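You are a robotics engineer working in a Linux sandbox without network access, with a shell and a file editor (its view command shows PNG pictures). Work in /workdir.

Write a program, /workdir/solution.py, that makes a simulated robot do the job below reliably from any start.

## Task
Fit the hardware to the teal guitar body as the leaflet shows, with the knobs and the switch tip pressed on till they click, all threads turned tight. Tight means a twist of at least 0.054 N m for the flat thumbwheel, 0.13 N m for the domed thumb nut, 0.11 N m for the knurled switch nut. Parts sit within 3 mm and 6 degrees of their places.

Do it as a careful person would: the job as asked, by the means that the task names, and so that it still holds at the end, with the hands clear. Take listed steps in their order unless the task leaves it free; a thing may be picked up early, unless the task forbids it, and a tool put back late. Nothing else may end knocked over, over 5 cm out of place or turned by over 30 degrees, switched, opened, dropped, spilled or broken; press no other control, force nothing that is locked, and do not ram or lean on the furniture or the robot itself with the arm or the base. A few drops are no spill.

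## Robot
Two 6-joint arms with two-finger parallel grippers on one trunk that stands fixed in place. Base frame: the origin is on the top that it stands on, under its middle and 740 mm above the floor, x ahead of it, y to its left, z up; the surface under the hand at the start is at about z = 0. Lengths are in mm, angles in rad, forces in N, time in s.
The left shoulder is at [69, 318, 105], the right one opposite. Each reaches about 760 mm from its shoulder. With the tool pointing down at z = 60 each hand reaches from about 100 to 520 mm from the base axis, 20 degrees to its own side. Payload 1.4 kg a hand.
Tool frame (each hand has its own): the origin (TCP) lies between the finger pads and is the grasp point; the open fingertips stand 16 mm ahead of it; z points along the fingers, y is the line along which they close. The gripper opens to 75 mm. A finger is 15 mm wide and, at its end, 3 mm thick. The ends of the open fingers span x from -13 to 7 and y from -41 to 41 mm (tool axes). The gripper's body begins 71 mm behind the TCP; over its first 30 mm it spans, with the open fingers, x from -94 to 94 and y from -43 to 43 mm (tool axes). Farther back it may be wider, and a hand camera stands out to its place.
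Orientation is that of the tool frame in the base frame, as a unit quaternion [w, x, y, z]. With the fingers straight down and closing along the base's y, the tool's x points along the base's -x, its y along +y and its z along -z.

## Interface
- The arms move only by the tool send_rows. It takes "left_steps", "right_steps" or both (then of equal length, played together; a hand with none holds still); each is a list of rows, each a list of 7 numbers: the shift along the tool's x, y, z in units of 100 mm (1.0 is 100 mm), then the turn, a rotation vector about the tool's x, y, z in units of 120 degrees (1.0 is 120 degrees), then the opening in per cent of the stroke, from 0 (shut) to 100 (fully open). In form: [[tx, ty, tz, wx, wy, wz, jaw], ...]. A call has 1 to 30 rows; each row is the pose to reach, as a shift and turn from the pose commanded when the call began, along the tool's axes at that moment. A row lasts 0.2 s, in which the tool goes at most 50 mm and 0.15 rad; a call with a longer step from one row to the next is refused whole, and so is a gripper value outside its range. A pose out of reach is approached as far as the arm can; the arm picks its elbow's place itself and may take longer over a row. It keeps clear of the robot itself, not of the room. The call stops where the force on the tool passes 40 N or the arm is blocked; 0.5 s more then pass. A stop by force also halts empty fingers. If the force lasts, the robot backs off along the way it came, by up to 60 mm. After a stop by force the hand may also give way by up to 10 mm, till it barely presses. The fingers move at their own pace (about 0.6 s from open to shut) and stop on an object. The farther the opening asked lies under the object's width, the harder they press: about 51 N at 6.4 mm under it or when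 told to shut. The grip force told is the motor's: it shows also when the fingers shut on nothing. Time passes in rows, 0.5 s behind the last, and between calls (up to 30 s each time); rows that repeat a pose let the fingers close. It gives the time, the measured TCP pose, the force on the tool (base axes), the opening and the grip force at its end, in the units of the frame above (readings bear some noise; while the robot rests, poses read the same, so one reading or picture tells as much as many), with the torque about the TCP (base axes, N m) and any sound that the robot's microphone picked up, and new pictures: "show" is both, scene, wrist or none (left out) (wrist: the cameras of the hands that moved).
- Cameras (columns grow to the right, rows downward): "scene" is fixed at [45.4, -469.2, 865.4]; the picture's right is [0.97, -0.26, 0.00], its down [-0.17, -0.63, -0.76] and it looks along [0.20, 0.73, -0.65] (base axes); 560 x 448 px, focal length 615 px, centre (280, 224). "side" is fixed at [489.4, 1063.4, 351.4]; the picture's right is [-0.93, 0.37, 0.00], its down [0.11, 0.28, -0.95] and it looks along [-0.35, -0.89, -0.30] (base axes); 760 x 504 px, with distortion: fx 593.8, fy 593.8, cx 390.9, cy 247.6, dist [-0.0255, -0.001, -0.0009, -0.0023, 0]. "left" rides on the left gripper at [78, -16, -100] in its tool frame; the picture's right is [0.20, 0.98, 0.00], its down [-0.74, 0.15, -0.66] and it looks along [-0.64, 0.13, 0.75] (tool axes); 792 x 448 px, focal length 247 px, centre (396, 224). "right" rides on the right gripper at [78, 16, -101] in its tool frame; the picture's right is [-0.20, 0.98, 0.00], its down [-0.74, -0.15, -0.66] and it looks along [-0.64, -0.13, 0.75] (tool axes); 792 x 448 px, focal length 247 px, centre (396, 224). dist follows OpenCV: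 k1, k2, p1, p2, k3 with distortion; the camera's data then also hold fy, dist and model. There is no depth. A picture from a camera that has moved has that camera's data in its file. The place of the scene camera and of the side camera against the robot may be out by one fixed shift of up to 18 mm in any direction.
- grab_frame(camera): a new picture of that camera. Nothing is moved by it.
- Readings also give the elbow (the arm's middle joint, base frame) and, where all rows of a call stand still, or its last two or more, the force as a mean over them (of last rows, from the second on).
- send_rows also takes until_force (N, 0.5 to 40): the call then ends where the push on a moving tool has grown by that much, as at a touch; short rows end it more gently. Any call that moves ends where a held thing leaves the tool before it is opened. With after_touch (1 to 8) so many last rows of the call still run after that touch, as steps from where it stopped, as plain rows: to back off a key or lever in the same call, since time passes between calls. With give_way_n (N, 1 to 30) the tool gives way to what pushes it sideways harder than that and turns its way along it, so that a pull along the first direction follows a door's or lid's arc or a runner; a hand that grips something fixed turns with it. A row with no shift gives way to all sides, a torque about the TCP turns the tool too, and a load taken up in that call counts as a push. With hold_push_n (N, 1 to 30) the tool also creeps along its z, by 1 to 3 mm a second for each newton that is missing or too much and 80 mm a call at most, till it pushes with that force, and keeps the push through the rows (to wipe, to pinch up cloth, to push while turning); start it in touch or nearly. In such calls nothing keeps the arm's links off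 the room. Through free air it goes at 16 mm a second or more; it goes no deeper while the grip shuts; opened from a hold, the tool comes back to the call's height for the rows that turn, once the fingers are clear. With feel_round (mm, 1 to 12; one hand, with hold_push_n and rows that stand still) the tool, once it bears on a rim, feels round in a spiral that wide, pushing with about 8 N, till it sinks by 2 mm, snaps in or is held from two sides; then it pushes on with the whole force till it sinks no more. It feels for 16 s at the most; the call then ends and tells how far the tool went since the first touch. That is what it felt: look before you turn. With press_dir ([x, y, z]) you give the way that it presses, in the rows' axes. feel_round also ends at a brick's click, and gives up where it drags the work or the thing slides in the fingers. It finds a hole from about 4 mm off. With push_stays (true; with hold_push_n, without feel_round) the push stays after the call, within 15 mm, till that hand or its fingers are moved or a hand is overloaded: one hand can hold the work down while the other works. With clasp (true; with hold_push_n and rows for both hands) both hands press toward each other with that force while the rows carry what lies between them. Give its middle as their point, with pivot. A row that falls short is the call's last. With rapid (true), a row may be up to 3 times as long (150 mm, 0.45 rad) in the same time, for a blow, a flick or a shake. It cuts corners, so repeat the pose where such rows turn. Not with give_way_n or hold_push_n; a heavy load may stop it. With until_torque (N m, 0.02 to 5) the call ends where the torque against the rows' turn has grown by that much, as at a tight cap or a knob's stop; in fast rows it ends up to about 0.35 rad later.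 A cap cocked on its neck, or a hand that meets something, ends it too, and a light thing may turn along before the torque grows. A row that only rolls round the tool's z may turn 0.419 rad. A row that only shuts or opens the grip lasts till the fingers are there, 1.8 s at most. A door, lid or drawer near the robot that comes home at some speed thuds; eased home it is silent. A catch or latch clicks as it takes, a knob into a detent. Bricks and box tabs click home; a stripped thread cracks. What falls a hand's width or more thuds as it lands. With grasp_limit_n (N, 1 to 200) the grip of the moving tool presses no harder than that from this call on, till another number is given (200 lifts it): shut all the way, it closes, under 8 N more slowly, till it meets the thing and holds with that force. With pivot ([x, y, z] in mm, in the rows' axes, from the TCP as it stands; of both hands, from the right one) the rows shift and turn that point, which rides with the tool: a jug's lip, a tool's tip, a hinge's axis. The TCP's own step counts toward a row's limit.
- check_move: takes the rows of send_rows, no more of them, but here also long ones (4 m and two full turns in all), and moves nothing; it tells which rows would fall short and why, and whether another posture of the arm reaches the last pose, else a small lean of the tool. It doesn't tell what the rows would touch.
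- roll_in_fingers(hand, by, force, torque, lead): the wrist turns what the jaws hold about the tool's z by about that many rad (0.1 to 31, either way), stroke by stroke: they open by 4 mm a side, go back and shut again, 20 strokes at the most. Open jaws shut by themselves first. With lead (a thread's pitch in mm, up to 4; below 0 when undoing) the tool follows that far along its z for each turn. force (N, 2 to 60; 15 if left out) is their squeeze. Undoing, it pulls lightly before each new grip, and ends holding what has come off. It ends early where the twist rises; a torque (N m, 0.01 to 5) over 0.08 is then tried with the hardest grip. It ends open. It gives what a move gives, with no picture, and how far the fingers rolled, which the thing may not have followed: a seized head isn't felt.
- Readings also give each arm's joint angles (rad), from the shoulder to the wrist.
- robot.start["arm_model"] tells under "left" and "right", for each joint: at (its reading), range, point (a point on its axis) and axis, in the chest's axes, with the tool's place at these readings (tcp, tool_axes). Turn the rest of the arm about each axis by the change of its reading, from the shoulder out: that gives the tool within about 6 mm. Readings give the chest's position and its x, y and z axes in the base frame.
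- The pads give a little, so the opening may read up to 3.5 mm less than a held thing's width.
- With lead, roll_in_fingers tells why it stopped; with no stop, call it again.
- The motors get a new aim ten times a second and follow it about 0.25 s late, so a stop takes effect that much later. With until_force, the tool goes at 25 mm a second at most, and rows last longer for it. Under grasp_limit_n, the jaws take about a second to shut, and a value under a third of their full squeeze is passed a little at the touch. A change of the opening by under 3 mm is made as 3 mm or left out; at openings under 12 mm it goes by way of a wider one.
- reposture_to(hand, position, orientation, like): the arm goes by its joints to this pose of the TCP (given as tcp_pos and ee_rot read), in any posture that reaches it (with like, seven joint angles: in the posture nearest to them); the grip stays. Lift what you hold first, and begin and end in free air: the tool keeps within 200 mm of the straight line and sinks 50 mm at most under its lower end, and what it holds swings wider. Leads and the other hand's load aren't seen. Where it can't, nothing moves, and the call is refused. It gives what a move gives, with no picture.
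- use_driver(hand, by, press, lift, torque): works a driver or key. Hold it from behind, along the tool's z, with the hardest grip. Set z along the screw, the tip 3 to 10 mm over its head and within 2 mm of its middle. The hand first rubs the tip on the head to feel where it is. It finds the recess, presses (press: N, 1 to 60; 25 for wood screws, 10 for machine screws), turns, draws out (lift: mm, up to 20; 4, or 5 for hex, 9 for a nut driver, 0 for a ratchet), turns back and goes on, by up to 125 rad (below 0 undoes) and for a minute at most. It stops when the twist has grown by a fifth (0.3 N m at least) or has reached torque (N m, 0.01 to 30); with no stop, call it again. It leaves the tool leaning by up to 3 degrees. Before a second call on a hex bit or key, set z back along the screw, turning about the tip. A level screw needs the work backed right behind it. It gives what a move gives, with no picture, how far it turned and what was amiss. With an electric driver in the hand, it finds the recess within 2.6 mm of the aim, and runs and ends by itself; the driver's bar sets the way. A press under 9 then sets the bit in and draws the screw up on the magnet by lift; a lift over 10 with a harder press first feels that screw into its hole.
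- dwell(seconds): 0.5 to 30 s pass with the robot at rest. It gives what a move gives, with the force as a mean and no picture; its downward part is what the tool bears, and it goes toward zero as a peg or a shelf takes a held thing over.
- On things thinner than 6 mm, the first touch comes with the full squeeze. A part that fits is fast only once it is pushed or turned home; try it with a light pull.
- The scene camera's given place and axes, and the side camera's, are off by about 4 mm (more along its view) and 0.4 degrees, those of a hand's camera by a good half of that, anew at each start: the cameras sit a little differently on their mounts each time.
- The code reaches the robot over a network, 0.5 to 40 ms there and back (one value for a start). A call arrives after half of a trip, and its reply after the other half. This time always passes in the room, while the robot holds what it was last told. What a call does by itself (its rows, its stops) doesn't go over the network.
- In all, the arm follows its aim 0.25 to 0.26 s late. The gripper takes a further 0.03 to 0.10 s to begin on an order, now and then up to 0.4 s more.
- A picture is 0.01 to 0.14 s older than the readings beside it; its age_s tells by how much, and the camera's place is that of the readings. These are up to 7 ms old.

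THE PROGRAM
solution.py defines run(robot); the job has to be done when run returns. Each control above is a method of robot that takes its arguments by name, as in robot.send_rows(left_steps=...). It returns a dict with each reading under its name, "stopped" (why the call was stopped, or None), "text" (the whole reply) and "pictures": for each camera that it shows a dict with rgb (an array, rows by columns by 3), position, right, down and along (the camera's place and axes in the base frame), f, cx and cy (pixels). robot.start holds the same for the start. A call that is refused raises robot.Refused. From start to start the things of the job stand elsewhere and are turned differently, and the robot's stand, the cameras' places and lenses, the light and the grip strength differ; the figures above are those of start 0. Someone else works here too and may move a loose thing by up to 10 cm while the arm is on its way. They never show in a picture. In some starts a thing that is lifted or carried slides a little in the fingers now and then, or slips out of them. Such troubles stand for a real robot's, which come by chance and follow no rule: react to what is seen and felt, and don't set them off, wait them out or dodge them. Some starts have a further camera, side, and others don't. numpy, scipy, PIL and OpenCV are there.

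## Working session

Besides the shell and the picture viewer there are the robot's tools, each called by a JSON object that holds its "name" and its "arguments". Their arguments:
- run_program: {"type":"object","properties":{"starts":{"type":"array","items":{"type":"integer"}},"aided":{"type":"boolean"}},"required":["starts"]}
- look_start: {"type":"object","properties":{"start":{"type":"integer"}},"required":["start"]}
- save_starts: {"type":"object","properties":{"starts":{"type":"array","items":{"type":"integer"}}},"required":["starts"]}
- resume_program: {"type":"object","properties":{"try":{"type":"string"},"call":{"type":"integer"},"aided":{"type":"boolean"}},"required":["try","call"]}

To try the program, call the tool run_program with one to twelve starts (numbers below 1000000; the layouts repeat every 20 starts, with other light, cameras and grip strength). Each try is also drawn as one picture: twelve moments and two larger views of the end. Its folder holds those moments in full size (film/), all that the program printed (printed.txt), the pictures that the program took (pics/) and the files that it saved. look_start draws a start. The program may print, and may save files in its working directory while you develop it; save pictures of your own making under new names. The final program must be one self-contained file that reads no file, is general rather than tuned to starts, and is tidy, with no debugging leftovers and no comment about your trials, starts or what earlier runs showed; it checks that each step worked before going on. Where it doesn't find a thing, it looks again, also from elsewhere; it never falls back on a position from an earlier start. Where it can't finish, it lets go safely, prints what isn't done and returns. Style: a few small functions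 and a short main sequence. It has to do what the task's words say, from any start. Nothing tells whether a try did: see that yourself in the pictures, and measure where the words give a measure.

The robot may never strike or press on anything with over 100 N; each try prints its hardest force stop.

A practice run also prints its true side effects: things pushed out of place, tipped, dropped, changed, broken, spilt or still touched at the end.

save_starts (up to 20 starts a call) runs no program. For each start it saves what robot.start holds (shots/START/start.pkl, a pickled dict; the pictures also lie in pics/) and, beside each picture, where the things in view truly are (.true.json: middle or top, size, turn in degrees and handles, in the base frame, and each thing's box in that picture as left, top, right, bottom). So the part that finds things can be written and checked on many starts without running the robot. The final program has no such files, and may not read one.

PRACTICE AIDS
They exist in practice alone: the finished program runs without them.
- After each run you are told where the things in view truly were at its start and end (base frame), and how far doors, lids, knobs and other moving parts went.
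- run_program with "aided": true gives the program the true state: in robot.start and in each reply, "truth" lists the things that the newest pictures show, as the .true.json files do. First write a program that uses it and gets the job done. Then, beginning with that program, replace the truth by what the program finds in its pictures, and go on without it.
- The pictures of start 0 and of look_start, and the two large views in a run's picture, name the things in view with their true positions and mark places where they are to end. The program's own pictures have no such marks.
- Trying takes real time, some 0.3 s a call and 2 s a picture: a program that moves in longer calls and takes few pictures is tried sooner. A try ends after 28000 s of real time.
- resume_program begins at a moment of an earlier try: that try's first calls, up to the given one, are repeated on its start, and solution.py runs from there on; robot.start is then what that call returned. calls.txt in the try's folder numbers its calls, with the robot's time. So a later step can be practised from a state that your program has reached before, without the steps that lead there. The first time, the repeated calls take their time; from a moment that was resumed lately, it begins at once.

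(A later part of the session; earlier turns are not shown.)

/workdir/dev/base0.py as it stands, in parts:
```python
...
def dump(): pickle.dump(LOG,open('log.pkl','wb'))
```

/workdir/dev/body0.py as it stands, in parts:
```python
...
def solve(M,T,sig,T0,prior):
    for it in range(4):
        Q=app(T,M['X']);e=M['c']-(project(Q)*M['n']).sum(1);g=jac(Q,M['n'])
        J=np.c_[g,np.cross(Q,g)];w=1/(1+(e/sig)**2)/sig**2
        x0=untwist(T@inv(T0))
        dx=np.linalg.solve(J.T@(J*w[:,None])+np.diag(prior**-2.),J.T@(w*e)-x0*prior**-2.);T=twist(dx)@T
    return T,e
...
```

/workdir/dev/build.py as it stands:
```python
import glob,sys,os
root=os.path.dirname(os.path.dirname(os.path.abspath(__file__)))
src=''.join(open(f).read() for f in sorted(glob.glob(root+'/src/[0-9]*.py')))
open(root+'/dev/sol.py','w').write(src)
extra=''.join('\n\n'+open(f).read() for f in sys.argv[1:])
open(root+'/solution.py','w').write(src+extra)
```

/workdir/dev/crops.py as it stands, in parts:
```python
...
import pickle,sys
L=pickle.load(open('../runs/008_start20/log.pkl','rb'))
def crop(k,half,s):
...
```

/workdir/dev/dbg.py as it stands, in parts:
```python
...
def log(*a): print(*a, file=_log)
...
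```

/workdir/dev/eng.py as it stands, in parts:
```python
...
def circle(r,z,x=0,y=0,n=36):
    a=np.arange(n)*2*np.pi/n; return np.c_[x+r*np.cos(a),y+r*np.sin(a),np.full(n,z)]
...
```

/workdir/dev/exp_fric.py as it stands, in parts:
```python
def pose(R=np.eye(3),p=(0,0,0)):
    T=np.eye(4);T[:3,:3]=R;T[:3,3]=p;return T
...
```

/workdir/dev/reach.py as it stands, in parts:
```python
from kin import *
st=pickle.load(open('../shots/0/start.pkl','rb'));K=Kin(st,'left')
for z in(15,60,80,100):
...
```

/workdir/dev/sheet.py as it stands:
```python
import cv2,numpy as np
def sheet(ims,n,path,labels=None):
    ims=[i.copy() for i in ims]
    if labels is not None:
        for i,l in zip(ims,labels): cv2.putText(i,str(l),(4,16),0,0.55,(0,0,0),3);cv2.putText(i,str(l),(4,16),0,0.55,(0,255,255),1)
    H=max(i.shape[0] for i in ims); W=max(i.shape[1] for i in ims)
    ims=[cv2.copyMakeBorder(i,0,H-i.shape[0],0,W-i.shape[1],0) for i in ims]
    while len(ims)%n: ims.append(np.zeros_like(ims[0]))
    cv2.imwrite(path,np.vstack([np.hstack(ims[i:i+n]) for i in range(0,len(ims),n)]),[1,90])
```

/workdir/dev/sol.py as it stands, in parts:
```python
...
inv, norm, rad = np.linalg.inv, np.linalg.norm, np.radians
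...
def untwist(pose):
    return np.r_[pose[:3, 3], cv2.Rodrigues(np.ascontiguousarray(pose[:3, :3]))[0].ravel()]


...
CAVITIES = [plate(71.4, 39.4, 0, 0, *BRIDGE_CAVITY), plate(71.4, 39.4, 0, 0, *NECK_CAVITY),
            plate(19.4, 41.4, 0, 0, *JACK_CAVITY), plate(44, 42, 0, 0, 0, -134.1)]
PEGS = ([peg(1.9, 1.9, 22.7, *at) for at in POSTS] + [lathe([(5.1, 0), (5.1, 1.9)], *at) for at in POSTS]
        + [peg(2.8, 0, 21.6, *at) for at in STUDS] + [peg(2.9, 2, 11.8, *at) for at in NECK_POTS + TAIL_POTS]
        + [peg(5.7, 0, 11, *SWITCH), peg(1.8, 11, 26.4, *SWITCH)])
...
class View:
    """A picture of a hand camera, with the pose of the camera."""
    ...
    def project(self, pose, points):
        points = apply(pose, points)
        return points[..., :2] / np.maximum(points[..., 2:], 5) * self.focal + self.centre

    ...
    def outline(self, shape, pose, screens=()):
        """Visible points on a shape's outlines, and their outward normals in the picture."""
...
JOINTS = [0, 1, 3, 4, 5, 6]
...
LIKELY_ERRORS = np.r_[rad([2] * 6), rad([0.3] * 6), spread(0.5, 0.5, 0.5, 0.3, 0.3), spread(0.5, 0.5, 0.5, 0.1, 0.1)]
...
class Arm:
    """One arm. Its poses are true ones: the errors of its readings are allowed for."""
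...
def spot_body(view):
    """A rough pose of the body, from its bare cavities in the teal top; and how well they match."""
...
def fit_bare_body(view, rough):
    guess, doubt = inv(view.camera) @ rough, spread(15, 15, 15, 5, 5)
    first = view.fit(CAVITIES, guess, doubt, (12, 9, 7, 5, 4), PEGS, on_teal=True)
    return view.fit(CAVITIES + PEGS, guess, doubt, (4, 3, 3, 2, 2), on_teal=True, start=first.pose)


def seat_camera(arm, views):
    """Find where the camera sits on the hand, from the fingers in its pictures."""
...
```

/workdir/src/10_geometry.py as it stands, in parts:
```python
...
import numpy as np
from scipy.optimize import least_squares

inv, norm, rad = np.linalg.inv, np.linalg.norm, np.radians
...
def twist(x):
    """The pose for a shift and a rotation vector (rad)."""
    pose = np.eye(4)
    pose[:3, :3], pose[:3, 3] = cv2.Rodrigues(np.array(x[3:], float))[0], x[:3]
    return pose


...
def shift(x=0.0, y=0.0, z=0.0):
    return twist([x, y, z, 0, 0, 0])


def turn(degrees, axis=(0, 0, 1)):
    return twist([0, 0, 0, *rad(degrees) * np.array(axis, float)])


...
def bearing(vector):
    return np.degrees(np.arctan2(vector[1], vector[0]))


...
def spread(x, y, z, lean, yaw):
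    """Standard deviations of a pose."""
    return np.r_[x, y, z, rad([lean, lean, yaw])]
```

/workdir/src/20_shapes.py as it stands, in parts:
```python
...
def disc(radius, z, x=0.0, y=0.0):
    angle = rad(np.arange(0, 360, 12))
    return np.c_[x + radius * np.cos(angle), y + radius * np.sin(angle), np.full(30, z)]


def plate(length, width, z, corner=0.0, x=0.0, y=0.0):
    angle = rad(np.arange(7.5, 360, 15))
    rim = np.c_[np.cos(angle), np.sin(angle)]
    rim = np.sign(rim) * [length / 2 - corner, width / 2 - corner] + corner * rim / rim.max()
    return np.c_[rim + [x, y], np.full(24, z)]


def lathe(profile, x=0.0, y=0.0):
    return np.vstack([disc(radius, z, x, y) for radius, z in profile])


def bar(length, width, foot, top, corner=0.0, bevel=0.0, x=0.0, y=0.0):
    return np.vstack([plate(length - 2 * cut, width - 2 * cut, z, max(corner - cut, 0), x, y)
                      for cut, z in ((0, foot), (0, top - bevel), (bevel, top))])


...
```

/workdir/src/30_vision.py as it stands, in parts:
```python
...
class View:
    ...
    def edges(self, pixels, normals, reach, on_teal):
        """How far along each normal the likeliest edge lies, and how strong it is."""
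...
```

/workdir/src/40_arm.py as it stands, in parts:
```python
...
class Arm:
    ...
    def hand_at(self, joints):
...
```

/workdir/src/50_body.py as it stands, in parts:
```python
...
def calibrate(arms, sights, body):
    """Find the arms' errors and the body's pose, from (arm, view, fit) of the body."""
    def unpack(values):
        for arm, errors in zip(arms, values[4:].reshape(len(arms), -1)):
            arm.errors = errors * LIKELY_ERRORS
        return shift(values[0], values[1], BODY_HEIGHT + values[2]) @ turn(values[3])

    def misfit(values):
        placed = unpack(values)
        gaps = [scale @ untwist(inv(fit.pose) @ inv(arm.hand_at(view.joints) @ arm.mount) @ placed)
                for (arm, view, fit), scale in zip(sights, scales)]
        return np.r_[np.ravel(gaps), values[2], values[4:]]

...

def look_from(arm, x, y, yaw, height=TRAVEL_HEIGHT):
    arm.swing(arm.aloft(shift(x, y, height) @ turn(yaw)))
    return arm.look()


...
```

```bash
cd /workdir/dev && cat > rep.py <<'EOF'
from sol import *
from sheet import sheet
import pickle,glob,time,sys,re
np.set_printoptions(precision=2,suppress=True,linewidth=200)
def show(T): return untwist(T)*[1,1,1,57.296,57.296,57.296]
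class Rob: pass
class Run:
    def __init__(s,name):
        s.dir=glob.glob(f'../runs/{name}*')[0];r=Rob();r.start=pickle.load(open(s.dir+'/start.pkl','rb'));s.arms={h:Arm(r,h) for h in('left','right')}
        try:
            s.body,cal,s.ncal=pickle.load(open(s.dir+'/cal.pkl','rb'))
            for a,(e,m) in zip(s.arms.values(),cal):a.errors,a.mount=e,m
        except FileNotFoundError: pass
        s.n=len(glob.glob(s.dir+'/v*.png'))
    def view(s,k,asrun=False):
        d=pickle.load(open(f'{s.dir}/v{k:03d}.pkl','rb'));a=s.arms[d['side']];j=np.zeros(7);j[JOINTS]=d['joints']
        a.reply={a.side+'_joint angles':j,a.side+'_finger_gap':d['gap']};a.drift=np.eye(4)
        if asrun:a.drift=d['hand']@inv(a.hand)
        rgb=cv2.imread(f'{s.dir}/v{k:03d}.png')[:,:,::-1];v=View(dict(rgb=rgb,f=247.4,cx=396,cy=224),a);v.rgb=rgb;v.arm=a;v.d=d;return v
def canvas(v,s=1,gamma=1):return cv2.resize(np.ascontiguousarray((255*(v.rgb[:,:,::-1]/255.)**gamma).astype(np.uint8)),None,fx=s,fy=s,interpolation=cv2.INTER_CUBIC)
def dots(im,v,shape,T,s=1,col=(0,0,255),screens=()):
    P,n=v.outline(shape,T,screens)
    for u in (v.project(T,P)+.5)*s-.5: cv2.circle(im,tuple(np.round(u*16).astype(int)),8 if s<3 else 14,col,-1,cv2.LINE_AA,4)
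EOF
cat > t2.py <<'EOF'
from rep import *
for name in sys.argv[1:]:
    R=Run(name);ims=[];print(name,show(R.body))
    for a in R.arms.values():print((a.errors/LIKELY_ERRORS).reshape(4,6).round(1).tolist())
    for k in range(1,R.ncal+1):
        v=R.view(k);m,rough=spot_body(v);f=fit_bare_body(v,rough);print(k,v.arm.side[0],show(v.arm.hand).round(0),round(m,2),f.edges,round(f.support,2),show(inv(R.body)@v.camera@f.pose),'hand err',(v.camera@f.pose@inv(R.body)@v.arm.hand-v.arm.hand)[:3,3])
        im=canvas(v);dots(im,v,CAVITIES+PEGS,f.pose);ims.append(cv2.resize(im,None,fx=.66,fy=.66,interpolation=cv2.INTER_AREA))
sheet(ims,3,'../view/a.jpg',range(1,30))
EOF
python3 t2.py 011_start3 011_start6; grep -c stopped ../runs/011_start*/log.txt; head -c 1500 ../runs/011_start6/log.txt
```

```text
011_start3 [332.29  81.55  44.09   0.     0.    -4.1 ]
[[-0.2, -1.1, 1.1, -0.2, -0.4, -0.4], [0.0, -1.1, 0.9, 0.0, -0.0, 0.0], [-0.1, 0.1, -0.1, 0.1, -0.2, -0.0], [-0.1, 0.1, -0.1, -0.1, -0.0, 0.0]]
[[0.6, 0.3, -0.2, 0.3, 0.1, 2.2], [-0.0, 0.2, -0.2, 0.0, -0.0, 0.0], [-0.0, 0.1, 0.0, -0.1, 0.2, -0.3], [-0.1, 0.1, 0.0, -0.1, -0.1, 0.0]]
1 l [244. 155. 127.  -1.  -1. -38.] 0.42 255 0.79 [-3.31 -2.74 -3.89  1.16  2.16 -0.12] hand err [-0.26 -4.27  0.9 ]
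2 r [ 250. -138.  121.   -1.    1.   35.] 0.36 196 0.83 [19.07 -3.67  6.67  1.49 -1.09  0.72] hand err [20.01 -7.86 -0.46]
3 l [294. 260. 127.  -1.  -1. -10.] 0.71 599 0.86 [-19.53 -13.62  -1.3    0.39   2.65   0.01] hand err [-16.65 -13.05   2.15]
4 l [253. 135. 125.  -1.  -1. -42.] 0.51 293 0.8 [-0.59 -1.28 -0.16  1.16  1.98  0.09] hand err [ 1.97 -3.23  3.59]
5 l [246.  88. 128.  -2.  -1.   5.] 0.7 391 0.84 [ 1.25 -1.82  2.3   1.05  1.63 -0.16] hand err [ 3.44 -3.41  4.72]
6 l [270.  63. 128.  -2.   0.  50.] 0.7 509 0.86 [ 1.48 -0.02  2.8   1.22  1.68  0.19] hand err [ 3.88 -2.31  4.04]
7 l [191. 167. 118.  -1.  -0. -30.] 0.3 196 0.78 [ -3.25  -5.23 -13.36   1.58   2.71  -0.23] hand err [ 0.28 -6.84 -4.45]
8 l [295. 154. 126.  -1.  -1. -87.] 0.68 367 0.8 [-1.21 -0.45  0.51  1.3   2.19 -0.  ] hand err [ 1.8  -2.46  3.61]
9 l [ 325.  124.  127.   -0.   -2. -133.] 0.56 353 0.78 [ 1.92  0.67  2.78  1.5   2.   -0.09] hand err [ 4.77 -1.85  4.18]
10 r [254.  26. 116.   1.  -3.  54.] 0.77 464 0.86 [ 0.59 -1.27 -0.59  2.22 -0.25  0.75] hand err [ 0.74 -5.03 -3.34]
11 r [308.  41. 114.  -0.  -8. 101.] 0.66 477 0.85 [-0.15 -0.02 -1.07  2.72 -0.05  0.72] hand err [ 0.08 -3.58 -3.17]
12 r [313.  42. 111.  -2.  -7. 125.] 0.64 552 0.93 [-1.88  0.17 -0.51  2.83  0.1   0.84] hand err [-1.38 -3.22 -2.57]
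13 r [ 171. -133.  119.   -1.    1.   64.] 0.21 26 0.19 [ 21.91 -77.86   2.26   0.8   -1.95  -1.01] hand err [ 10.03 -77.14  -5.96]
14 r [200.   1. 115.  -1.   1.  25.] 0.67 278 0.91 [ 2.36 -5.36  1.35  1.75 -0.23  0.77] hand err [ 2.66 -9.35 -1.95]
15 r [252.  87. 115.   6.  -2. -17.] 0.59 318 0.77 [ 0.43 -1.04 -0.42  2.42  0.29  0.54] hand err [ 0.47 -4.86 -0.12]
011_start6 [ 342.21 -139.94   44.15    0.      0.     -0.57]
[[0.7, -0.1, -0.2, -0.8, -0.8, 1.1], [-0.0, -0.2, -0.2, -0.0, -0.0, -0.0], [-0.1, -0.0, -0.0, -0.1, -0.1, 0.1], [-0.1, -0.0, -0.0, -0.0, -0.0, -0.0]]
[[0.0, -0.5, 0.3, -0.3, -0.1, 0.1], [0.0, -0.2, 0.3, 0.0, 0.0, 0.0], [-0.0, 0.0, -0.0, 0.0, -0.2, -0.0], [-0.0, -0.0, -0.0, 0.0, -0.0, 0.0]]
1 l [256. 128. 130.  -3.  -2. -38.] 0.23 27 0.15 [   5.52 -115.91    3.04    4.53    0.8   -36.38] hand err [ 179.12 -124.45   24.68]
2 r [ 254. -142.  127.    1.   -1.   38.] 0.74 443 0.8 [ 0.33 -1.97  0.58 -0.4   0.85  0.05] hand err [ 1.57 -1.48  1.9 ]
3 l [243. -45. 130.  -6.  -6. -59.] 0.7 305 0.77 [ 0.57 -0.4  -0.48  0.49  1.49 -1.6 ] hand err [5.51 1.54 2.88]
4 l [ 236. -102.  133.  -10.   -6.  -25.] 0.6 303 0.81 [-0.86 -0.58  1.32  0.73  1.49 -1.81] hand err [2.69 1.56 4.54]
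5 l [ 237. -104.  130.  -11.   -4.   -3.] 0.62 329 0.84 [ 1.18  0.87  0.44  0.57  1.51 -1.51] hand err [4.45 2.71 3.54]
6 l [149. 106. 123.  -3.  -1. -49.] 0.14 0 0.0 [-109.94  426.44    0.06   -0.01   -0.01  -41.41] hand err [105.37 494.04  -0.02]
7 l [244.  17. 126.  -3.  -3. -86.] 0.48 239 0.89 [-0.56 -0.18 -2.49  0.81  1.87 -1.59] hand err [6.54 1.22 2.85]
8 l [ 294.  -66.  130.   -2.  -13. -115.] 0.59 365 0.82 [-0.96 -0.64  0.97  0.63  1.49 -1.86] hand err [ 3.67 -0.11  3.  ]
9 r [ 264. -173.  121.    1.   -1.   32.] 0.77 443 0.9 [ 0.27  0.43  0.2  -0.16  0.95  0.12] hand err [1.62 0.46 1.56]
10 r [ 306. -191.  122.    0.   -1.   78.] 0.77 486 0.8 [ 1.13 -0.89  1.21 -0.21  0.75 -0.01] hand err [ 2.15 -0.61  1.86]
11 r [ 338. -173.  124.   -0.   -1.  123.] 0.65 474 0.91 [ 0.56  1.01  1.66 -0.08  0.63  0.29] hand err [1.61 1.09 1.74]
12 r [ 237. -209.  120.    0.   -1.   44.] 0.7 333 0.91 [ 0.4  -0.98 -2.28 -0.44  1.06  0.02] hand err [ 1.86 -0.45  0.19]
13 r [ 258. -124.  122.    1.   -1.  -13.] 0.61 318 0.81 [-0.22  0.28  0.18  0.04  1.11  0.12] hand err [1.27 0.04 1.82]
14 r [ 295. -105.  122.    1.   -0.  -59.] 0.77 401 0.82 [ 0.19  0.35  0.88 -0.02  1.02 -0.09] hand err [1.65 0.43 1.7 ]
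../runs/011_start3/log.txt:0
../runs/011_start6/log.txt:0
  #1 t=1.7 send_rows l n=5  tcp=[256.5, 144.3, 141.0] F=[3.9, -2.5, 1.4] M=[-0.03, -0.01, -0.01] gap=75.0 g=0.1 
  [view 1]
  #3 t=3.8 send_rows l n=6  tcp=[397.5, 294.8, 119.2] F=[-6.1, 0.1, -1.1] M=[0.0, 0.01, 0.03] gap=75.0 g=0.0 
  #4 t=5.3 send_rows r n=5  tcp=[257.1, -141.0, 140.7] F=[3.8, 2.6, 1.6] M=[0.02, -0.02, 0.03] gap=75.0 g=0.0 
  [view 2]
  #6 t=7.6 send_rows r n=6  tcp=[396.7, -297.8, 121.4] F=[-6.0, 0.7, -2.6] M=[-0.02, -0.01, 0.06] gap=75.0 g=0.0 
rough [ 342. -140.   44.    0.    0.    0.]
  #7 t=10.0 send_rows l n=9  tcp=[251.8, -28.2, 137.1] F=[-3.0, 4.1, -3.7] M=[-0.01, 0.01, -0.08] gap=75.0 g=0.0 
  [view 3]
  #9 t=11.8 send_rows l n=5  tcp=[245.2, -83.9, 136.7] F=[-3.2, 7.0, -2.9] M=[-0.04, -0.02, -0.02] gap=75.0 g=0.0 
  [view 4]
  #11 t=13.3 send_rows l n=3  tcp=[245.3, -86.2, 133.7] F=[-1.4, 3.5, -2.4] M=[-0.04, -0.03, -0.01] gap=75.0 g=0.2 
  [view 5]
  #13 t=15.7 send_rows l n=7  tcp=[154.2, 120.6, 134.2] F=[-0.5, -0.2, 0.3] M=[0.0, -0.01, 0.0] gap=75.0 g=0.1 
  [view 6]
  #15 t=17.6 send_rows l n=5  tcp=[251.8, 32.2, 135.6] F=[-2.3, 2.9, -2.4] M=[-0.04, 0.03, 0.06] gap=75.0 g=0.0 
  [view 7]
  #17 t=19.3 send_rows l n=4  tcp=[302.6, -49.2, 135.9] F=[-1.4, 0.9, 0.1] M=[0.03, 0.03, 0.04] gap=75.0 g=0.1 
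  [view 8]
  #19 t=23.6 send_rows l n=16  tcp=[399.6, 296.5, 117.9] F=[4.6, 0.4, 2.6] M=[0.02, 0.05, -0.01] gap=75.0 g=0.0 
  #20 t=25.1 send_rows r n=5  tcp=[266.3, -172.7, 134.4] F=[2.0, 1.2, 1.2] M=[-0.03, 0.03, -0.03] gap=75.0 g=0.1 
  [view 9]
```

View /workdir/view/a.jpg

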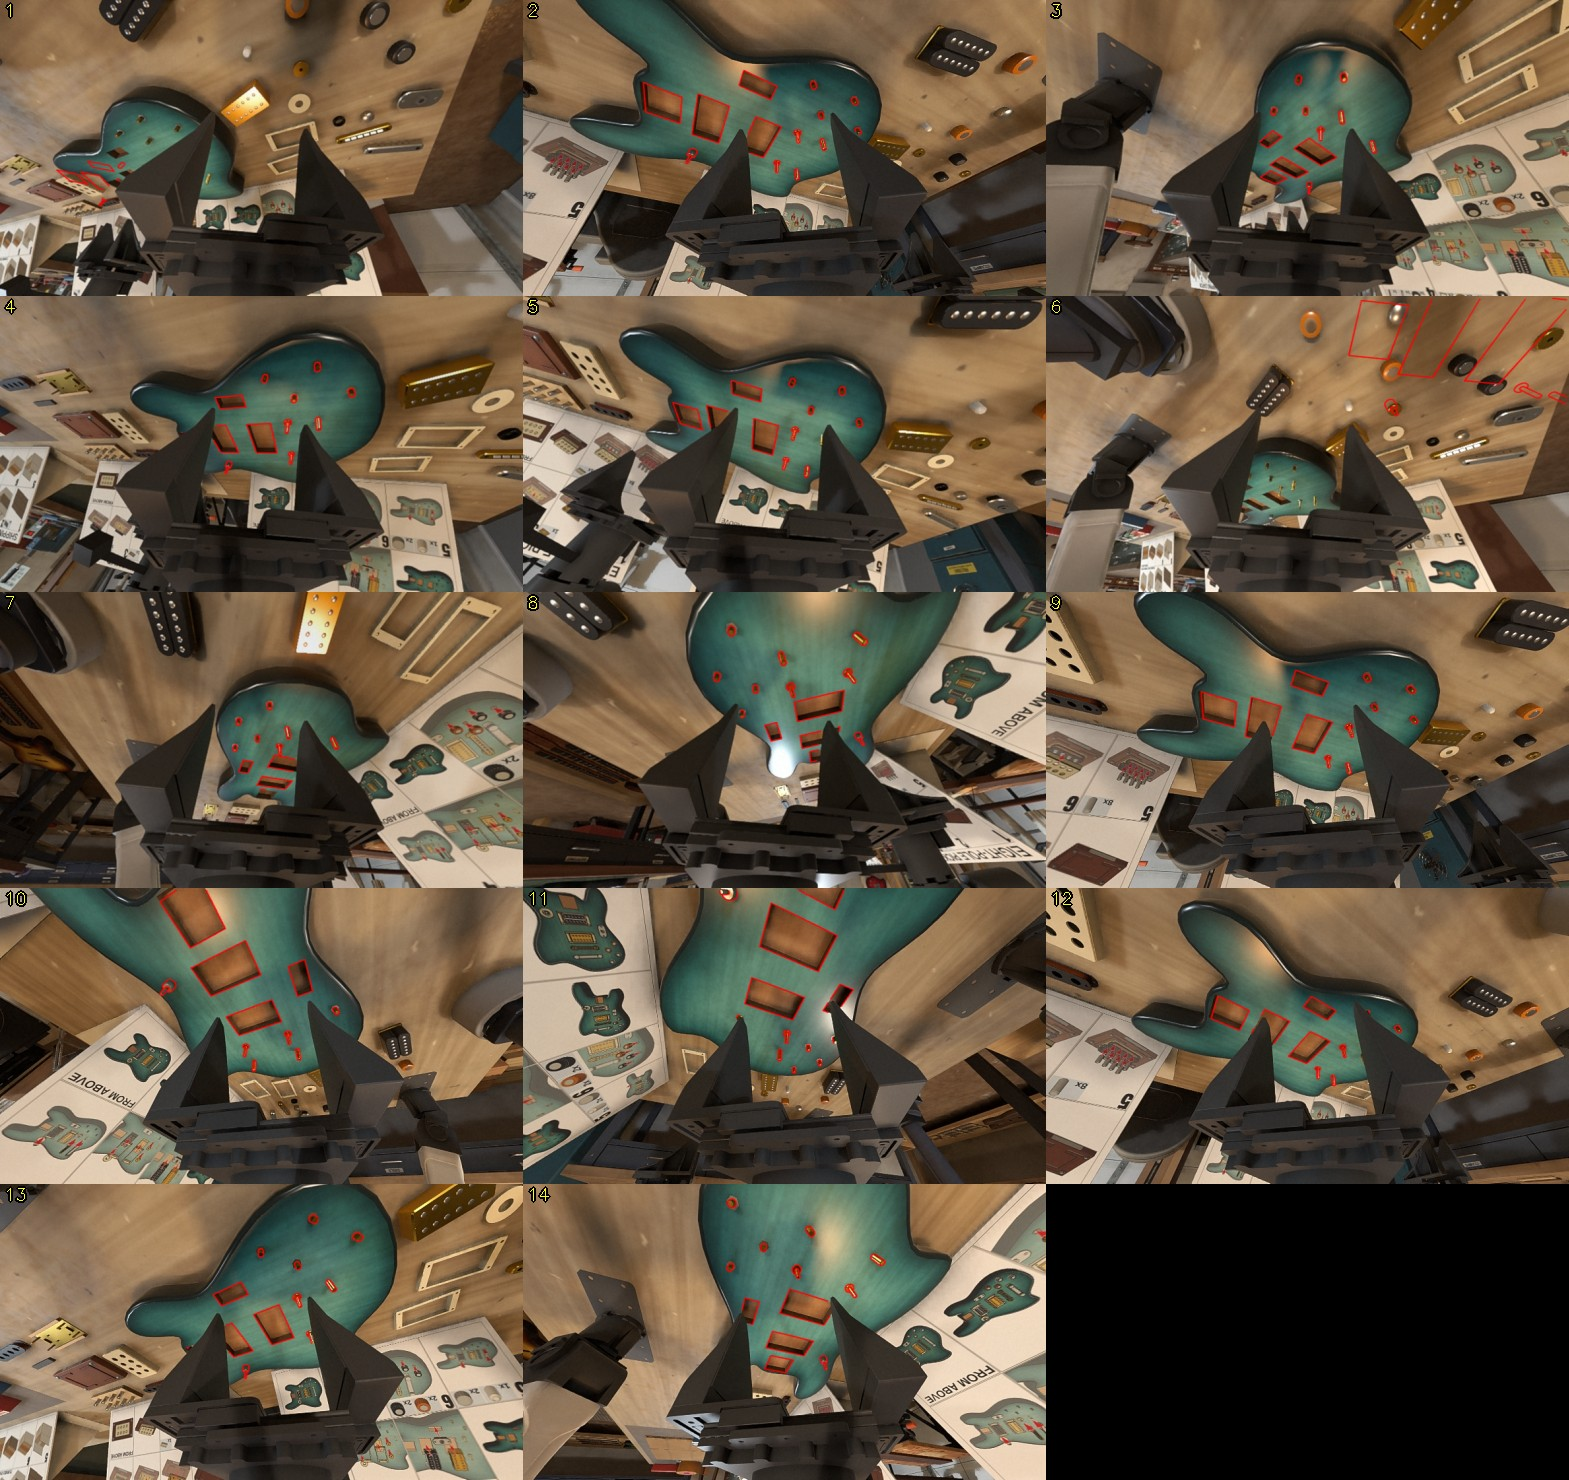

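```bash
cd /workdir/src && python3 - <<'EOF'
s=open('50_body.py').read()
a=s.index("    def misfit(values):");b=s.index("def look_from")
s=s[:a]+'''    def misfits(values):
        placed = unpack(values)
        return np.array([scale @ untwist(inv(fit.pose) @ inv(arm.hand_at(view.joints) @ arm.mount) @ placed)
                         for (arm, view, fit), scale in zip(sights, scales)])

    play = np.diag(spread(0.7, 0.7, 0.7, 0.2, 0.2) ** 2)
    scales = [inv(np.linalg.cholesky(play + inv(fit.weight + 1e-6 * np.eye(6)))) for _, _, fit in sights]
    values = np.r_[body[:2, 3], 0, bearing(body[:3, 0]), np.zeros(len(arms) * len(LIKELY_ERRORS))]
    prior = np.r_[0, 0, 1, 0, np.ones(len(values) - 4)]
    for tolerance in (1000, 30, 8, 4):
        misfit = misfits(values)
        slopes = np.array([(misfits(values + step) - misfit).ravel() * 100 for step in np.eye(len(values)) / 100])
        weights = np.repeat(1 / (1 + (norm(misfit, axis=1) / tolerance) ** 2), 6)
        values -= np.linalg.solve(slopes * weights @ slopes.T + np.diag(prior), slopes * weights @ misfit.ravel() + prior * values)
    return unpack(values)


'''+s[b:]
open('50_body.py','w').write(s)
s=open('10_geometry.py').read().replace("from scipy.optimize import least_squares\n","")
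open('10_geometry.py','w').write(s)
EOF
cd ../dev && python3 build.py && cat > t3.py <<'EOF'
from rep import *
for name in sys.argv[1:]:
    R=Run(name);S=[]
    for a in R.arms.values():a.errors=a.errors*0
    for k in range(1,R.ncal+1):
        v=R.view(k);m,rough=spot_body(v);f=fit_bare_body(v,rough)
        if m>.3 and f.support>.4:S.append((v.arm,v,f))
    t=time.time();R.body=calibrate(list(R.arms.values()),S,R.body);print(name,show(R.body),time.time()-t)
    for a in R.arms.values():print((a.errors/LIKELY_ERRORS).reshape(4,6).round(1).tolist())
    for a,v,f in S:
        H=a.hand_at(v.joints);E=H@a.mount@f.pose@inv(R.body);print(a.side[0],show(H)[[0,1,2,5]].round(0),f.edges,show(inv(R.body)@E@R.body),'hand err',(E@H-H)[:3,3])
    pickle.dump((R.body,[(a.errors,a.mount) for a in R.arms.values()],R.ncal),open(R.dir+'/cal.pkl','wb'))
EOF
python3 t3.py 011_start3 011_start6
```

```text
011_start3 [346.63  49.79  44.36   0.     0.    -2.58] 2.299694538116455
[[1.2, -0.5, -0.1, -1.3, -0.3, 1.7], [0.0, 0.2, 0.0, -0.1, 0.3, 0.0], [0.6, 0.5, -0.1, 0.8, -0.1, 0.5], [-0.1, 0.3, -0.1, 0.2, -0.7, -0.1]]
[[-1.0, -0.7, 0.2, 1.1, 0.6, 0.2], [0.0, 0.4, 0.6, 0.9, -0.3, 0.0], [-0.4, 0.2, 0.0, 0.9, 0.2, 0.1], [0.1, -0.3, -0.1, 0.2, -0.1, -0.0]]
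l [257. 125. 126. -37.] 255 [ 0.1  -0.01  0.27 -0.19 -0.06 -0.07] hand err [ 0.13  0.38 -0.06]
r [ 250. -164.  123.   35.] 196 [-0.36 -0.1   0.08 -0.17 -0.11  0.04] hand err [-0.36  0.1   0.58]
l [319. 240. 125.  -9.] 599 [-0.67 -0.23 -0.78  0.25  0.1   0.07] hand err [-0.8 -0.6  0.1]
l [264. 104. 122. -40.] 294 [-0.15  0.11  0.29 -0.11  0.03  0.14] hand err [-0.23  0.07  0.23]
l [256.  57. 124.   6.] 391 [-0.43 -0.97  0.46 -0.14 -0.01 -0.12] hand err [-0.46 -0.56  0.44]
l [282.  32. 124.  51.] 510 [0.31 0.86 0.12 0.04 0.17 0.23] hand err [0.66 0.51 0.3 ]
l [203. 139. 122. -28.] 197 [ 0.39 -0.7  -0.35 -0.31  0.12 -0.2 ] hand err [ 0.86  0.2  -0.48]
l [306. 124. 122. -86.] 366 [ 0.22  0.33 -0.4   0.    0.14  0.05] hand err [ 0.36  0.27 -0.29]
l [ 334.   94.  123. -131.] 352 [ 0.47 -0.03  0.13  0.02  0.18 -0.04] hand err [ 0.74 -0.08  0.19]
r [269.  -2. 119.  55.] 463 [ 0.09  0.68 -0.02 -0.01 -0.03  0.01] hand err [ 0.08  0.69 -0.05]
r [325.  12. 118. 102.] 477 [ 1.21 -0.24 -0.05 -0.02  0.05 -0.11] hand err [ 1.19 -0.23 -0.02]
r [329.  14. 113. 126.] 553 [-0.75  0.53  0.04  0.01  0.17  0.02] hand err [-0.5   0.54  0.08]
r [213. -26. 117.  26.] 278 [-1.26 -0.63  0.29 -0.18  0.04  0.09] hand err [-1.1  -0.55  0.65]
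r [266.  58. 116. -16.] 318 [ 0.85 -0.2  -0.09  0.11  0.08 -0.3 ] hand err [0.98 0.04 0.03]
011_start6 [ 357.39 -144.35   44.2     0.      0.     -1.62] 1.6849408149719238
[[0.3, -0.2, -0.4, -1.6, -0.3, 1.0], [0.0, 0.1, -0.3, -0.1, -0.3, 0.1], [-0.8, -0.2, -0.1, -0.0, 0.1, 0.1], [-0.0, -0.0, -0.1, 0.0, -0.0, -0.0]]
[[-0.9, -0.2, -0.1, -0.8, 0.1, -0.2], [0.0, 0.1, 0.1, 0.1, 0.2, 0.0], [0.3, 0.3, -0.0, 0.4, -0.7, 0.1], [0.0, 0.0, -0.0, -0.0, -0.0, -0.0]]
r [ 268. -144.  125.   37.] 442 [-0.09 -0.42 -0.02 -0.07 -0.04 -0.02] hand err [-0.15 -0.3  -0.08]
l [255. -50. 126. -59.] 305 [ 0.7  -0.17 -0.3  -0.15 -0.06  0.03] hand err [ 0.56 -0.03 -0.65]
l [ 248. -107.  128.  -24.] 301 [-1.03 -0.54 -0.02  0.1   0.04 -0.11] hand err [-0.92 -0.44  0.12]
l [ 249. -109.  126.   -2.] 329 [ 1.05  0.97 -0.41 -0.06  0.03  0.19] hand err [ 1.01  0.67 -0.39]
l [256.  12. 124. -86.] 238 [-0.26  0.04  0.14  0.12  0.21 -0.02] hand err [ 0.07 -0.1   0.84]
l [ 306.  -70.  127. -114.] 366 [-0.33 -0.15  0.48  0.04 -0.12 -0.13] hand err [-0.34 -0.07  0.42]
r [ 277. -176.  119.   31.] 443 [-0.02  0.66  0.1   0.08 -0.01  0.05] hand err [0.01 0.47 0.04]
r [ 319. -196.  121.   76.] 487 [ 0.48 -1.05  0.2  -0.02 -0.01 -0.07] hand err [ 0.39 -1.    0.21]
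r [ 351. -178.  122.  122.] 474 [-0.35  0.93  0.34  0.01  0.    0.23] hand err [-0.19  0.9   0.34]
r [ 249. -211.  120.   43.] 333 [-0.07 -0.52  0.07 -0.12  0.01 -0.04] hand err [-0.12 -0.28  0.24]
r [ 272. -126.  120.  -14.] 318 [-0.26  0.73 -0.24  0.2   0.07  0.05] hand err [-0.17  0.4  -0.08]
r [ 310. -109.  120.  -60.] 400 [ 0.23 -0.36 -0.35 -0.1   0.01 -0.16] hand err [ 0.34 -0.1  -0.4 ]
```

```bash
cd /workdir/dev && cat > dims.py <<'EOF'
from rep import *
from scipy.optimize import least_squares
L=pickle.load(open('../runs/008_start20/log.pkl','rb'))
r=Rob();r.start=pickle.load(open('../shots/0/start.pkl','rb'));A=Arm(r,'left')
def view(k):
    A.reply=L[k][1];v=View(L[k][2],A);v.rgb=L[k][2]['rgb'];return v
seat_camera(A,[view(k) for k in range(0,40,3)])
S=[]
for k in range(4):
    v=view(k);m,rough=spot_body(v);S.append((A,v,fit_bare_body(v,rough)))
print(show(calibrate([A],S,rough)))
M={
'knob':(dict(r=12,h1=12,r2=11,h=15.7,rc=7),lambda p:[lathe([(p['r'],0),(p['r'],p['h1']),(p['r2'],p['h'])]),disc(p['rc'],16)],[(359,473,0,[28,29,30]),(288,484,0,[31,32,33])]),
'wheel':(dict(r=10.5,h=6,b=.7,rh=2.1),lambda p:[lathe([(p['r'],0),(p['r'],p['h']-p['b']),(p['r']-p['b'],p['h'])]),disc(p['rh'],p['h'])],[(210,513,0,[40,41,42])]),
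'washer':(dict(r=17,h=4,rh=6.3),lambda p:[lathe([(p['r'],0),(p['r'],p['h'])]),disc(p['rh'],p['h'])],[(271,415,0,[34,35,36])]),
'nut':(dict(r=10,h=7,b=.7,rh=6),lambda p:[lathe([(p['r'],0),(p['r'],p['h']-p['b']),(p['r']-p['b'],p['h'])])],[(None,None,0,[25,26,27])]),
'dome':(dict(r=9,h1=8,r2=6.5,h2=11.5,h=13),lambda p:[lathe([(p['r'],0),(p['r'],p['h1']),(p['r2'],p['h2']),(2,13)])],[(251,536,0,[37,38,39])]),
'tip':(dict(r=5,r1=5,h1=13,r2=3.5,h=16),lambda p:[lathe([(p['r'],0),(p['r1'],p['h1']),(p['r2'],p['h'])])],[(None,None,0,[4,5,6])]),
'gold':(dict(l=70,w=38,h=25,c=2,b=1,px=10,py=9,pr=2.2),lambda p:[bar(p['l'],p['w'],0,p['h'],p['c'],p['b'])]+[disc(p['pr'],p['h']+.3,(i-2.5)*p['px'],s*p['py']) for i in range(6) for s in(1,-1)],[(306,317,83,[10,11,12]),(306,317,83,[14])]),
'black':(dict(l=70,w=38,t=2,bl=67,bw=18,by=9.3,h=25,c=7,px=10,pr=2.2),lambda p:[bar(p['l'],p['w'],0,p['t'],1.5)]+[bar(p['bl'],p['bw'],p['t'],p['h'],p['c'],.5,0,s*p['by']) for s in(1,-1)]+[disc(p['pr'],p['h']+.3,(i-2.5)*p['px'],s*p['by']) for i in range(6) for s in(1,-1)],[(230,325,56,[7,8,9]),(230,325,56,[12])]),
'ring':(dict(l=90,w=48,h=7.5,c=2,il=71.4,iw=39.4),lambda p:[bar(p['l'],p['w'],0,p['h'],p['c']),plate(p['il'],p['iw'],p['h'])],[(375,330,90,[13,14,15]),(455,327,102,[14,15,17])]),
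'jack':(dict(bl=40,bw=18,h0=12,h1=15,l=55,w=28,c=11,rh=3,hh=18),lambda p:[bar(p['bl'],p['bw'],0,p['h0']),bar(p['l'],p['w'],p['h0'],p['h1'],p['c'],.7),disc(p['rh'],18)],[(441,422,None,[16,17,18])]),
'bridge':(dict(l=90,w=14,h=11,c=4,b=1,rh=2.4,hx=37),lambda p:[bar(p['l'],p['w'],0,p['h'],p['c'],p['b'])]+[disc(p['rh'],p['h'],s*p['hx']) for s in(1,-1)],[(495,496,88,[19,20,21,23])]),
'tail':(dict(l=102,w=18,h=14,c=6,b=2,rh=3.3,hx=41),lambda p:[bar(p['l'],p['w'],0,p['h'],p['c'],p['b'])]+[disc(p['rh'],p['h'],s*p['hx']) for s in(1,-1)],[(549,496,None,[19,22,23,24])]),
}
import json
TR=json.load(open('../shots/0/pics/000_scene.true.json'))['things']
yaw={t['name']:t['yaw'] for t in TR}
def best(v,shape,T,span):
    out=None
    for dx in span:
        for dy in span:
            g=inv(v.camera)@shift(dx,dy)@T;f=v.fit(shape,g,spread(4,4,1,.3,2),(5,4,3,2,2))
            P,n=v.outline(shape,f.pose);sc=np.minimum(v.edges(v.project(f.pose,P),n,2,False)[1],3).mean()*f.support if len(P)>6 else 0
            if out is None or sc>out[0]:out=(sc,f)
    return out[1].pose
ims=[]
for name,(p,mk,objs) in M.items():
    if len(sys.argv)>1 and name not in sys.argv[1:]:continue
    V=[]
    for x,y,a,ks in objs:
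        if name=='jack':a=yaw['jack plate']
        if name=='tail':a=yaw['tailpiece']+90
        span=(-3,0,3)
        if x is None:x,y=(385,420) if name=='nut' else (178,200);span=range(-15,16,5)
        for k in ks:
            v=view(k);V.append([v,best(v,mk(p),shift(x,y)@turn(a),span)])
    p0=dict(p)
    for rnd in range(3):
        obs=[]
        for v,T in V:
            sh=mk(p);o=[]
            for i,s in enumerate(sh):
                P,n=v.outline([s],T,[t for j,t in enumerate(sh) if j!=i])
                if len(P)<3:o.append(np.zeros((0,2)));continue
                uv=v.project(T,P);d,st=v.edges(uv,n,3 if rnd==0 else 2,False);o.append((uv+d[:,None]*n)[st>.6])
            obs.append(o)
        def f(x):
            q=dict(zip(p,x));sh=mk(q);out=[(x[:len(p)]-list(p0.values()))/2]
            for m,((v,T),o) in enumerate(zip(V,obs)):
                T=T@twist(x[len(p)+6*m:][:6]*[1,1,1,.0175,.0175,.0175]);W=show(v.camera@T);out.append([W[2]/.3,*(np.degrees((v.camera@T)[2,:2])/.1),x[len(p)+6*m+5]/3])
                for s,e in zip(sh,o):
                    if len(e)==0:continue
                    uv=v.project(T,s);h=uv[cv2.convexHull(uv.astype(np.float32),returnPoints=False).ravel()];d=np.roll(h,-1,0)-h;n=d[:,::-1]*[1,-1]/(norm(d,axis=1)[:,None]+1e-9);ok=norm(d,axis=1)>1e-3
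                    e_=(e@n[ok].T-(h*n).sum(1)[ok]).max(1)/.4;out.append(np.sign(e_)*np.sqrt(np.log1p(e_**2)))
            return np.concatenate(out)
        R=least_squares(f,np.r_[list(p.values()),np.zeros(6*len(V))],diff_step=None,method='lm',max_nfev=300)
        p=dict(zip(p,R.x))
        for m,vt in enumerate(V):vt[1]=vt[1]@twist(R.x[len(p)+6*m:][:6]*[1,1,1,.0175,.0175,.0175])
    print(name,{k:round(float(x),1) for k,x in p.items()},[(v.camera@T)[:3,3].round(1).tolist() for v,T in V])
    for v,T in V[:1]+V[-1:]:
        s=4 if name in('knob','wheel','washer','nut','dome','tip') else 2;im=canvas(v,s,.7);dots(im,v,mk(p),T,s);c=(v.project(T,mk(p)[0]).mean(0)*s).astype(int)
        ims.append(cv2.getRectSubPix(im,(260 if s==4 else 520,260),tuple(map(float,c))))
big=[i for i in ims if i.shape[1]>300];sm=[i for i in ims if i.shape[1]<300]
sheet([np.hstack(sm[i:i+2]) for i in range(0,len(sm),2)]+big,3,'../view/a.jpg')
EOF
time python3 dims.py
```

```text
[347.97  69.7   43.96   0.     0.     0.66]
knob {'r': 11.7, 'h1': 13.1, 'r2': 11.5, 'h': 14.8, 'rc': 7.1} [[356.9, 479.1, 0.0], [357.4, 480.6, -0.4], [357.9, 477.3, 0.1], [285.6, 489.2, 0.3], [286.4, 490.0, -0.3], [286.5, 487.7, 0.4]]
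wheel {'r': 10.6, 'h': 5.6, 'b': 0.6, 'rh': 2.1} [[207.1, 518.7, 0.1], [207.7, 519.2, -0.0], [208.7, 515.9, -0.1]]
washer {'r': 17.2, 'h': 3.9, 'rh': 6.2} [[269.4, 420.7, 0.4], [268.6, 420.8, -0.3], [268.9, 419.1, -0.1]]
nut {'r': 9.7, 'h': 5.8, 'b': 0.0, 'rh': 6.0} [[388.4, 428.9, 0.2], [388.1, 431.8, -0.1], [387.6, 428.1, -0.1]]
dome {'r': 8.6, 'h1': 10.3, 'r2': 7.6, 'h2': 11.6, 'h': 13.0} [[253.4, 540.5, -0.1], [247.6, 543.9, 0.1], [251.2, 537.8, -0.1]]
tip {'r': 5.2, 'r1': 5.2, 'h1': 13.2, 'r2': 3.5, 'h': 16.0} [[160.2, 204.2, -0.0], [159.8, 204.8, -0.1], [159.3, 203.7, 0.1]]
gold {'l': 70.0, 'w': 37.3, 'h': 24.9, 'c': 2.6, 'b': 1.5, 'px': 10.1, 'py': 9.0, 'pr': 2.6} [[307.0, 322.4, -0.2], [307.1, 322.4, -0.1], [305.2, 312.6, 0.3], [305.6, 321.8, 0.0]]
black {'l': 68.4, 'w': 36.8, 't': 2.5, 'bl': 68.1, 'bw': 18.8, 'by': 9.1, 'h': 25.8, 'c': 8.7, 'px': 10.0, 'pr': 2.6} [[229.6, 328.9, -0.1], [229.6, 328.9, -0.1], [229.7, 328.9, -0.1], [230.6, 329.1, 0.4]]
ring {'l': 90.1, 'w': 47.5, 'h': 7.6, 'c': 1.3, 'il': 71.6, 'iw': 39.1} [[374.2, 335.7, -0.0], [374.3, 336.8, -1.2], [375.1, 327.1, 1.4], [453.1, 334.4, -0.8], [457.1, 325.4, 1.1], [456.6, 332.4, -0.9]]
jack {'bl': 39.7, 'bw': 15.4, 'h0': 12.9, 'h1': 14.4, 'l': 55.7, 'w': 27.9, 'c': 12.4, 'rh': 2.9, 'hh': 18.0} [[441.0, 425.8, 0.2], [441.0, 428.0, -0.0], [439.3, 427.9, -0.2]]
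bridge {'l': 90.7, 'w': 13.2, 'h': 9.8, 'c': 6.2, 'b': 0.8, 'rh': 2.3, 'hx': 37.6} [[499.0, 499.5, -0.3], [493.3, 503.2, -0.4], [493.8, 502.0, 0.6], [493.6, 502.4, 0.1]]
tail {'l': 101.0, 'w': 17.0, 'h': 17.0, 'c': 7.9, 'b': 5.4, 'rh': 3.3, 'hx': 39.5} [[546.0, 498.3, 0.0], [549.8, 499.9, -0.1], [546.7, 498.3, 0.1], [553.3, 499.3, -0.1]]
real	1m1.757s
user	1m1.662s
sys	0m0.352s
```

View /workdir/view/a.jpg

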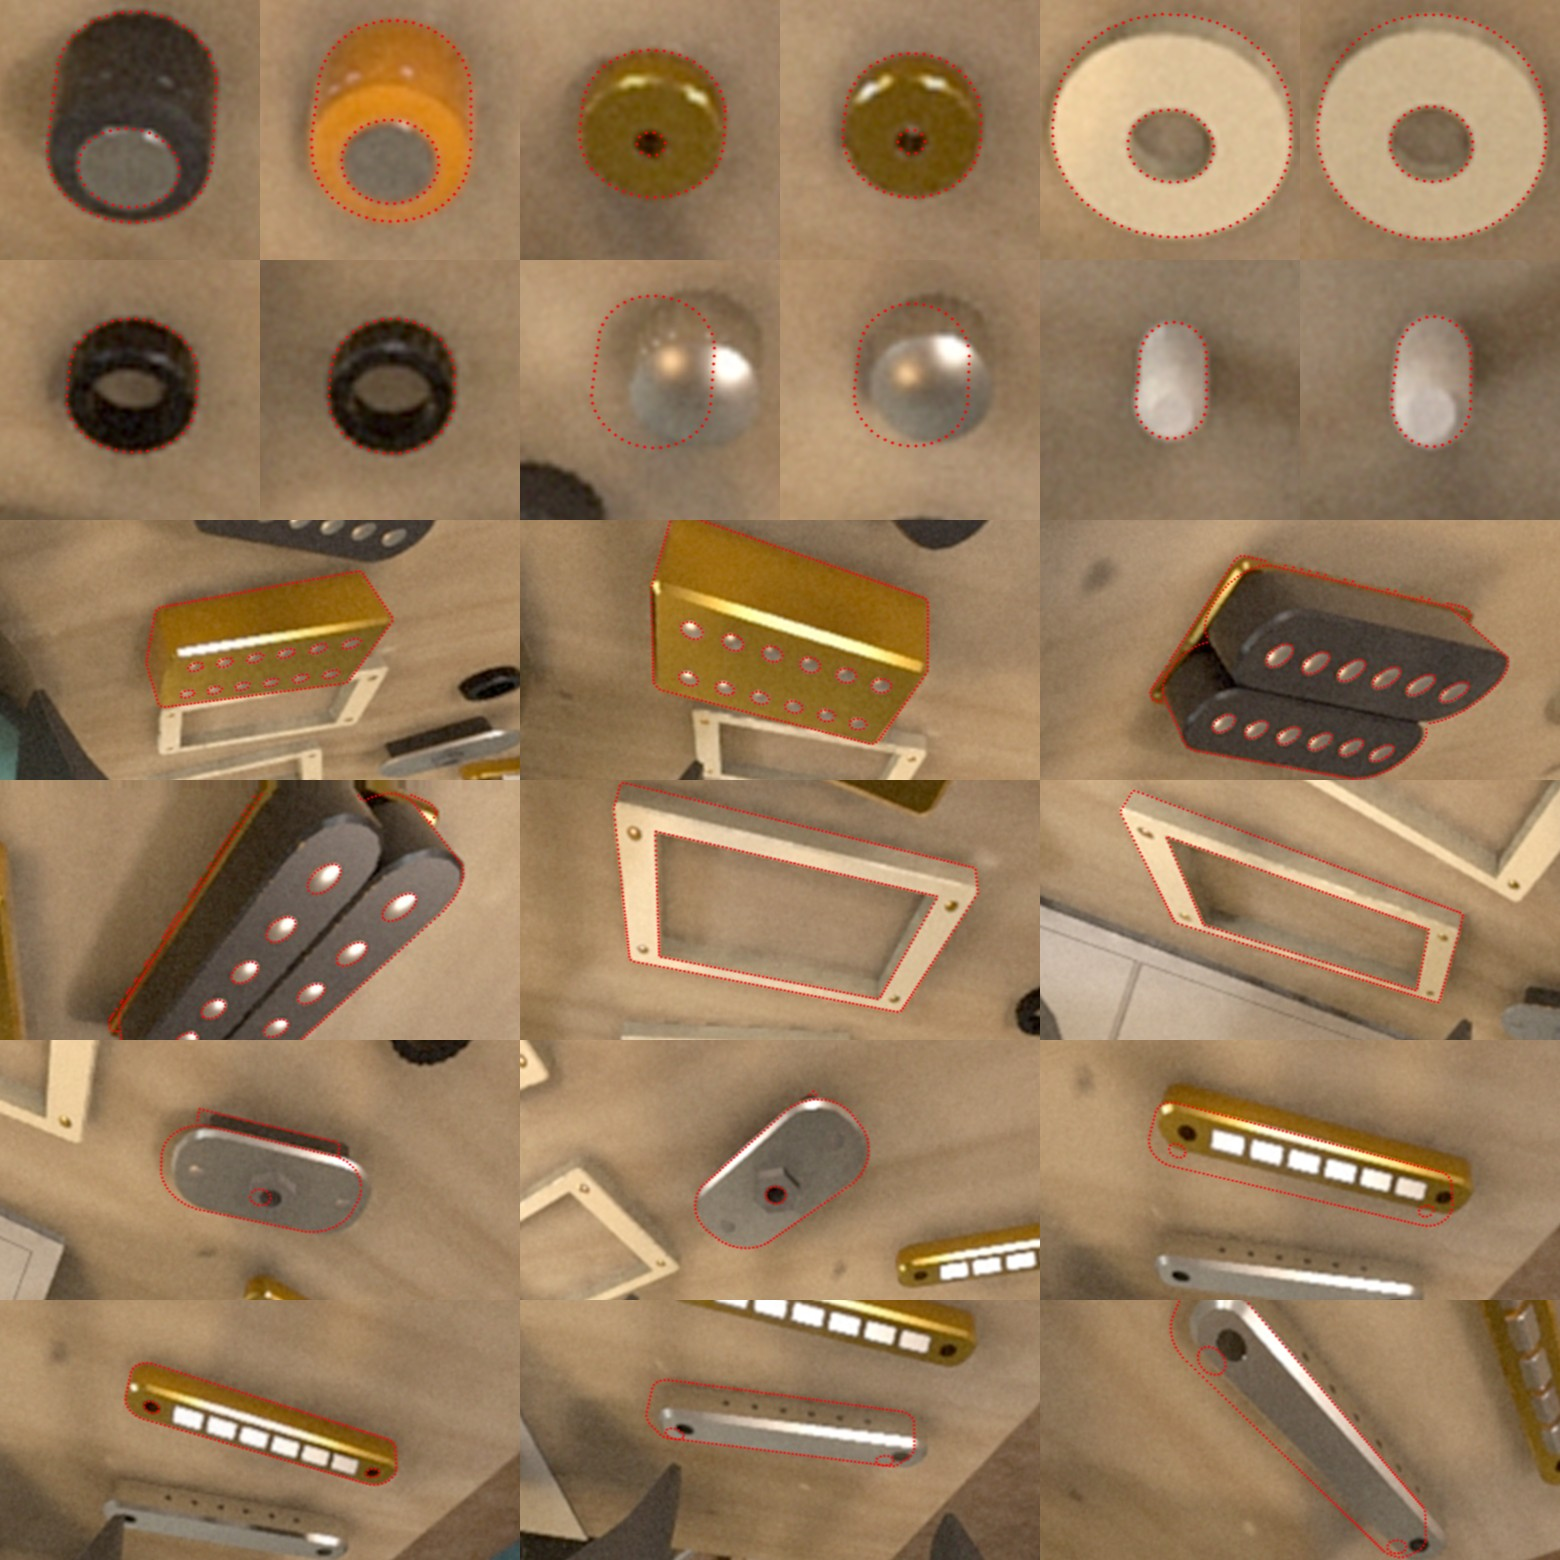

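```bash
cd /workdir/dev
python3 -c "
from rep import *
R=Run('011_start3')
sheet([cv2.resize(canvas(R.view(k)),None,fx=.66,fy=.66,interpolation=cv2.INTER_AREA) for k in range(R.ncal+1,R.n+1)],3,'../view/a.jpg',range(R.ncal+1,R.n+1))"
```

```text
(no output)
```

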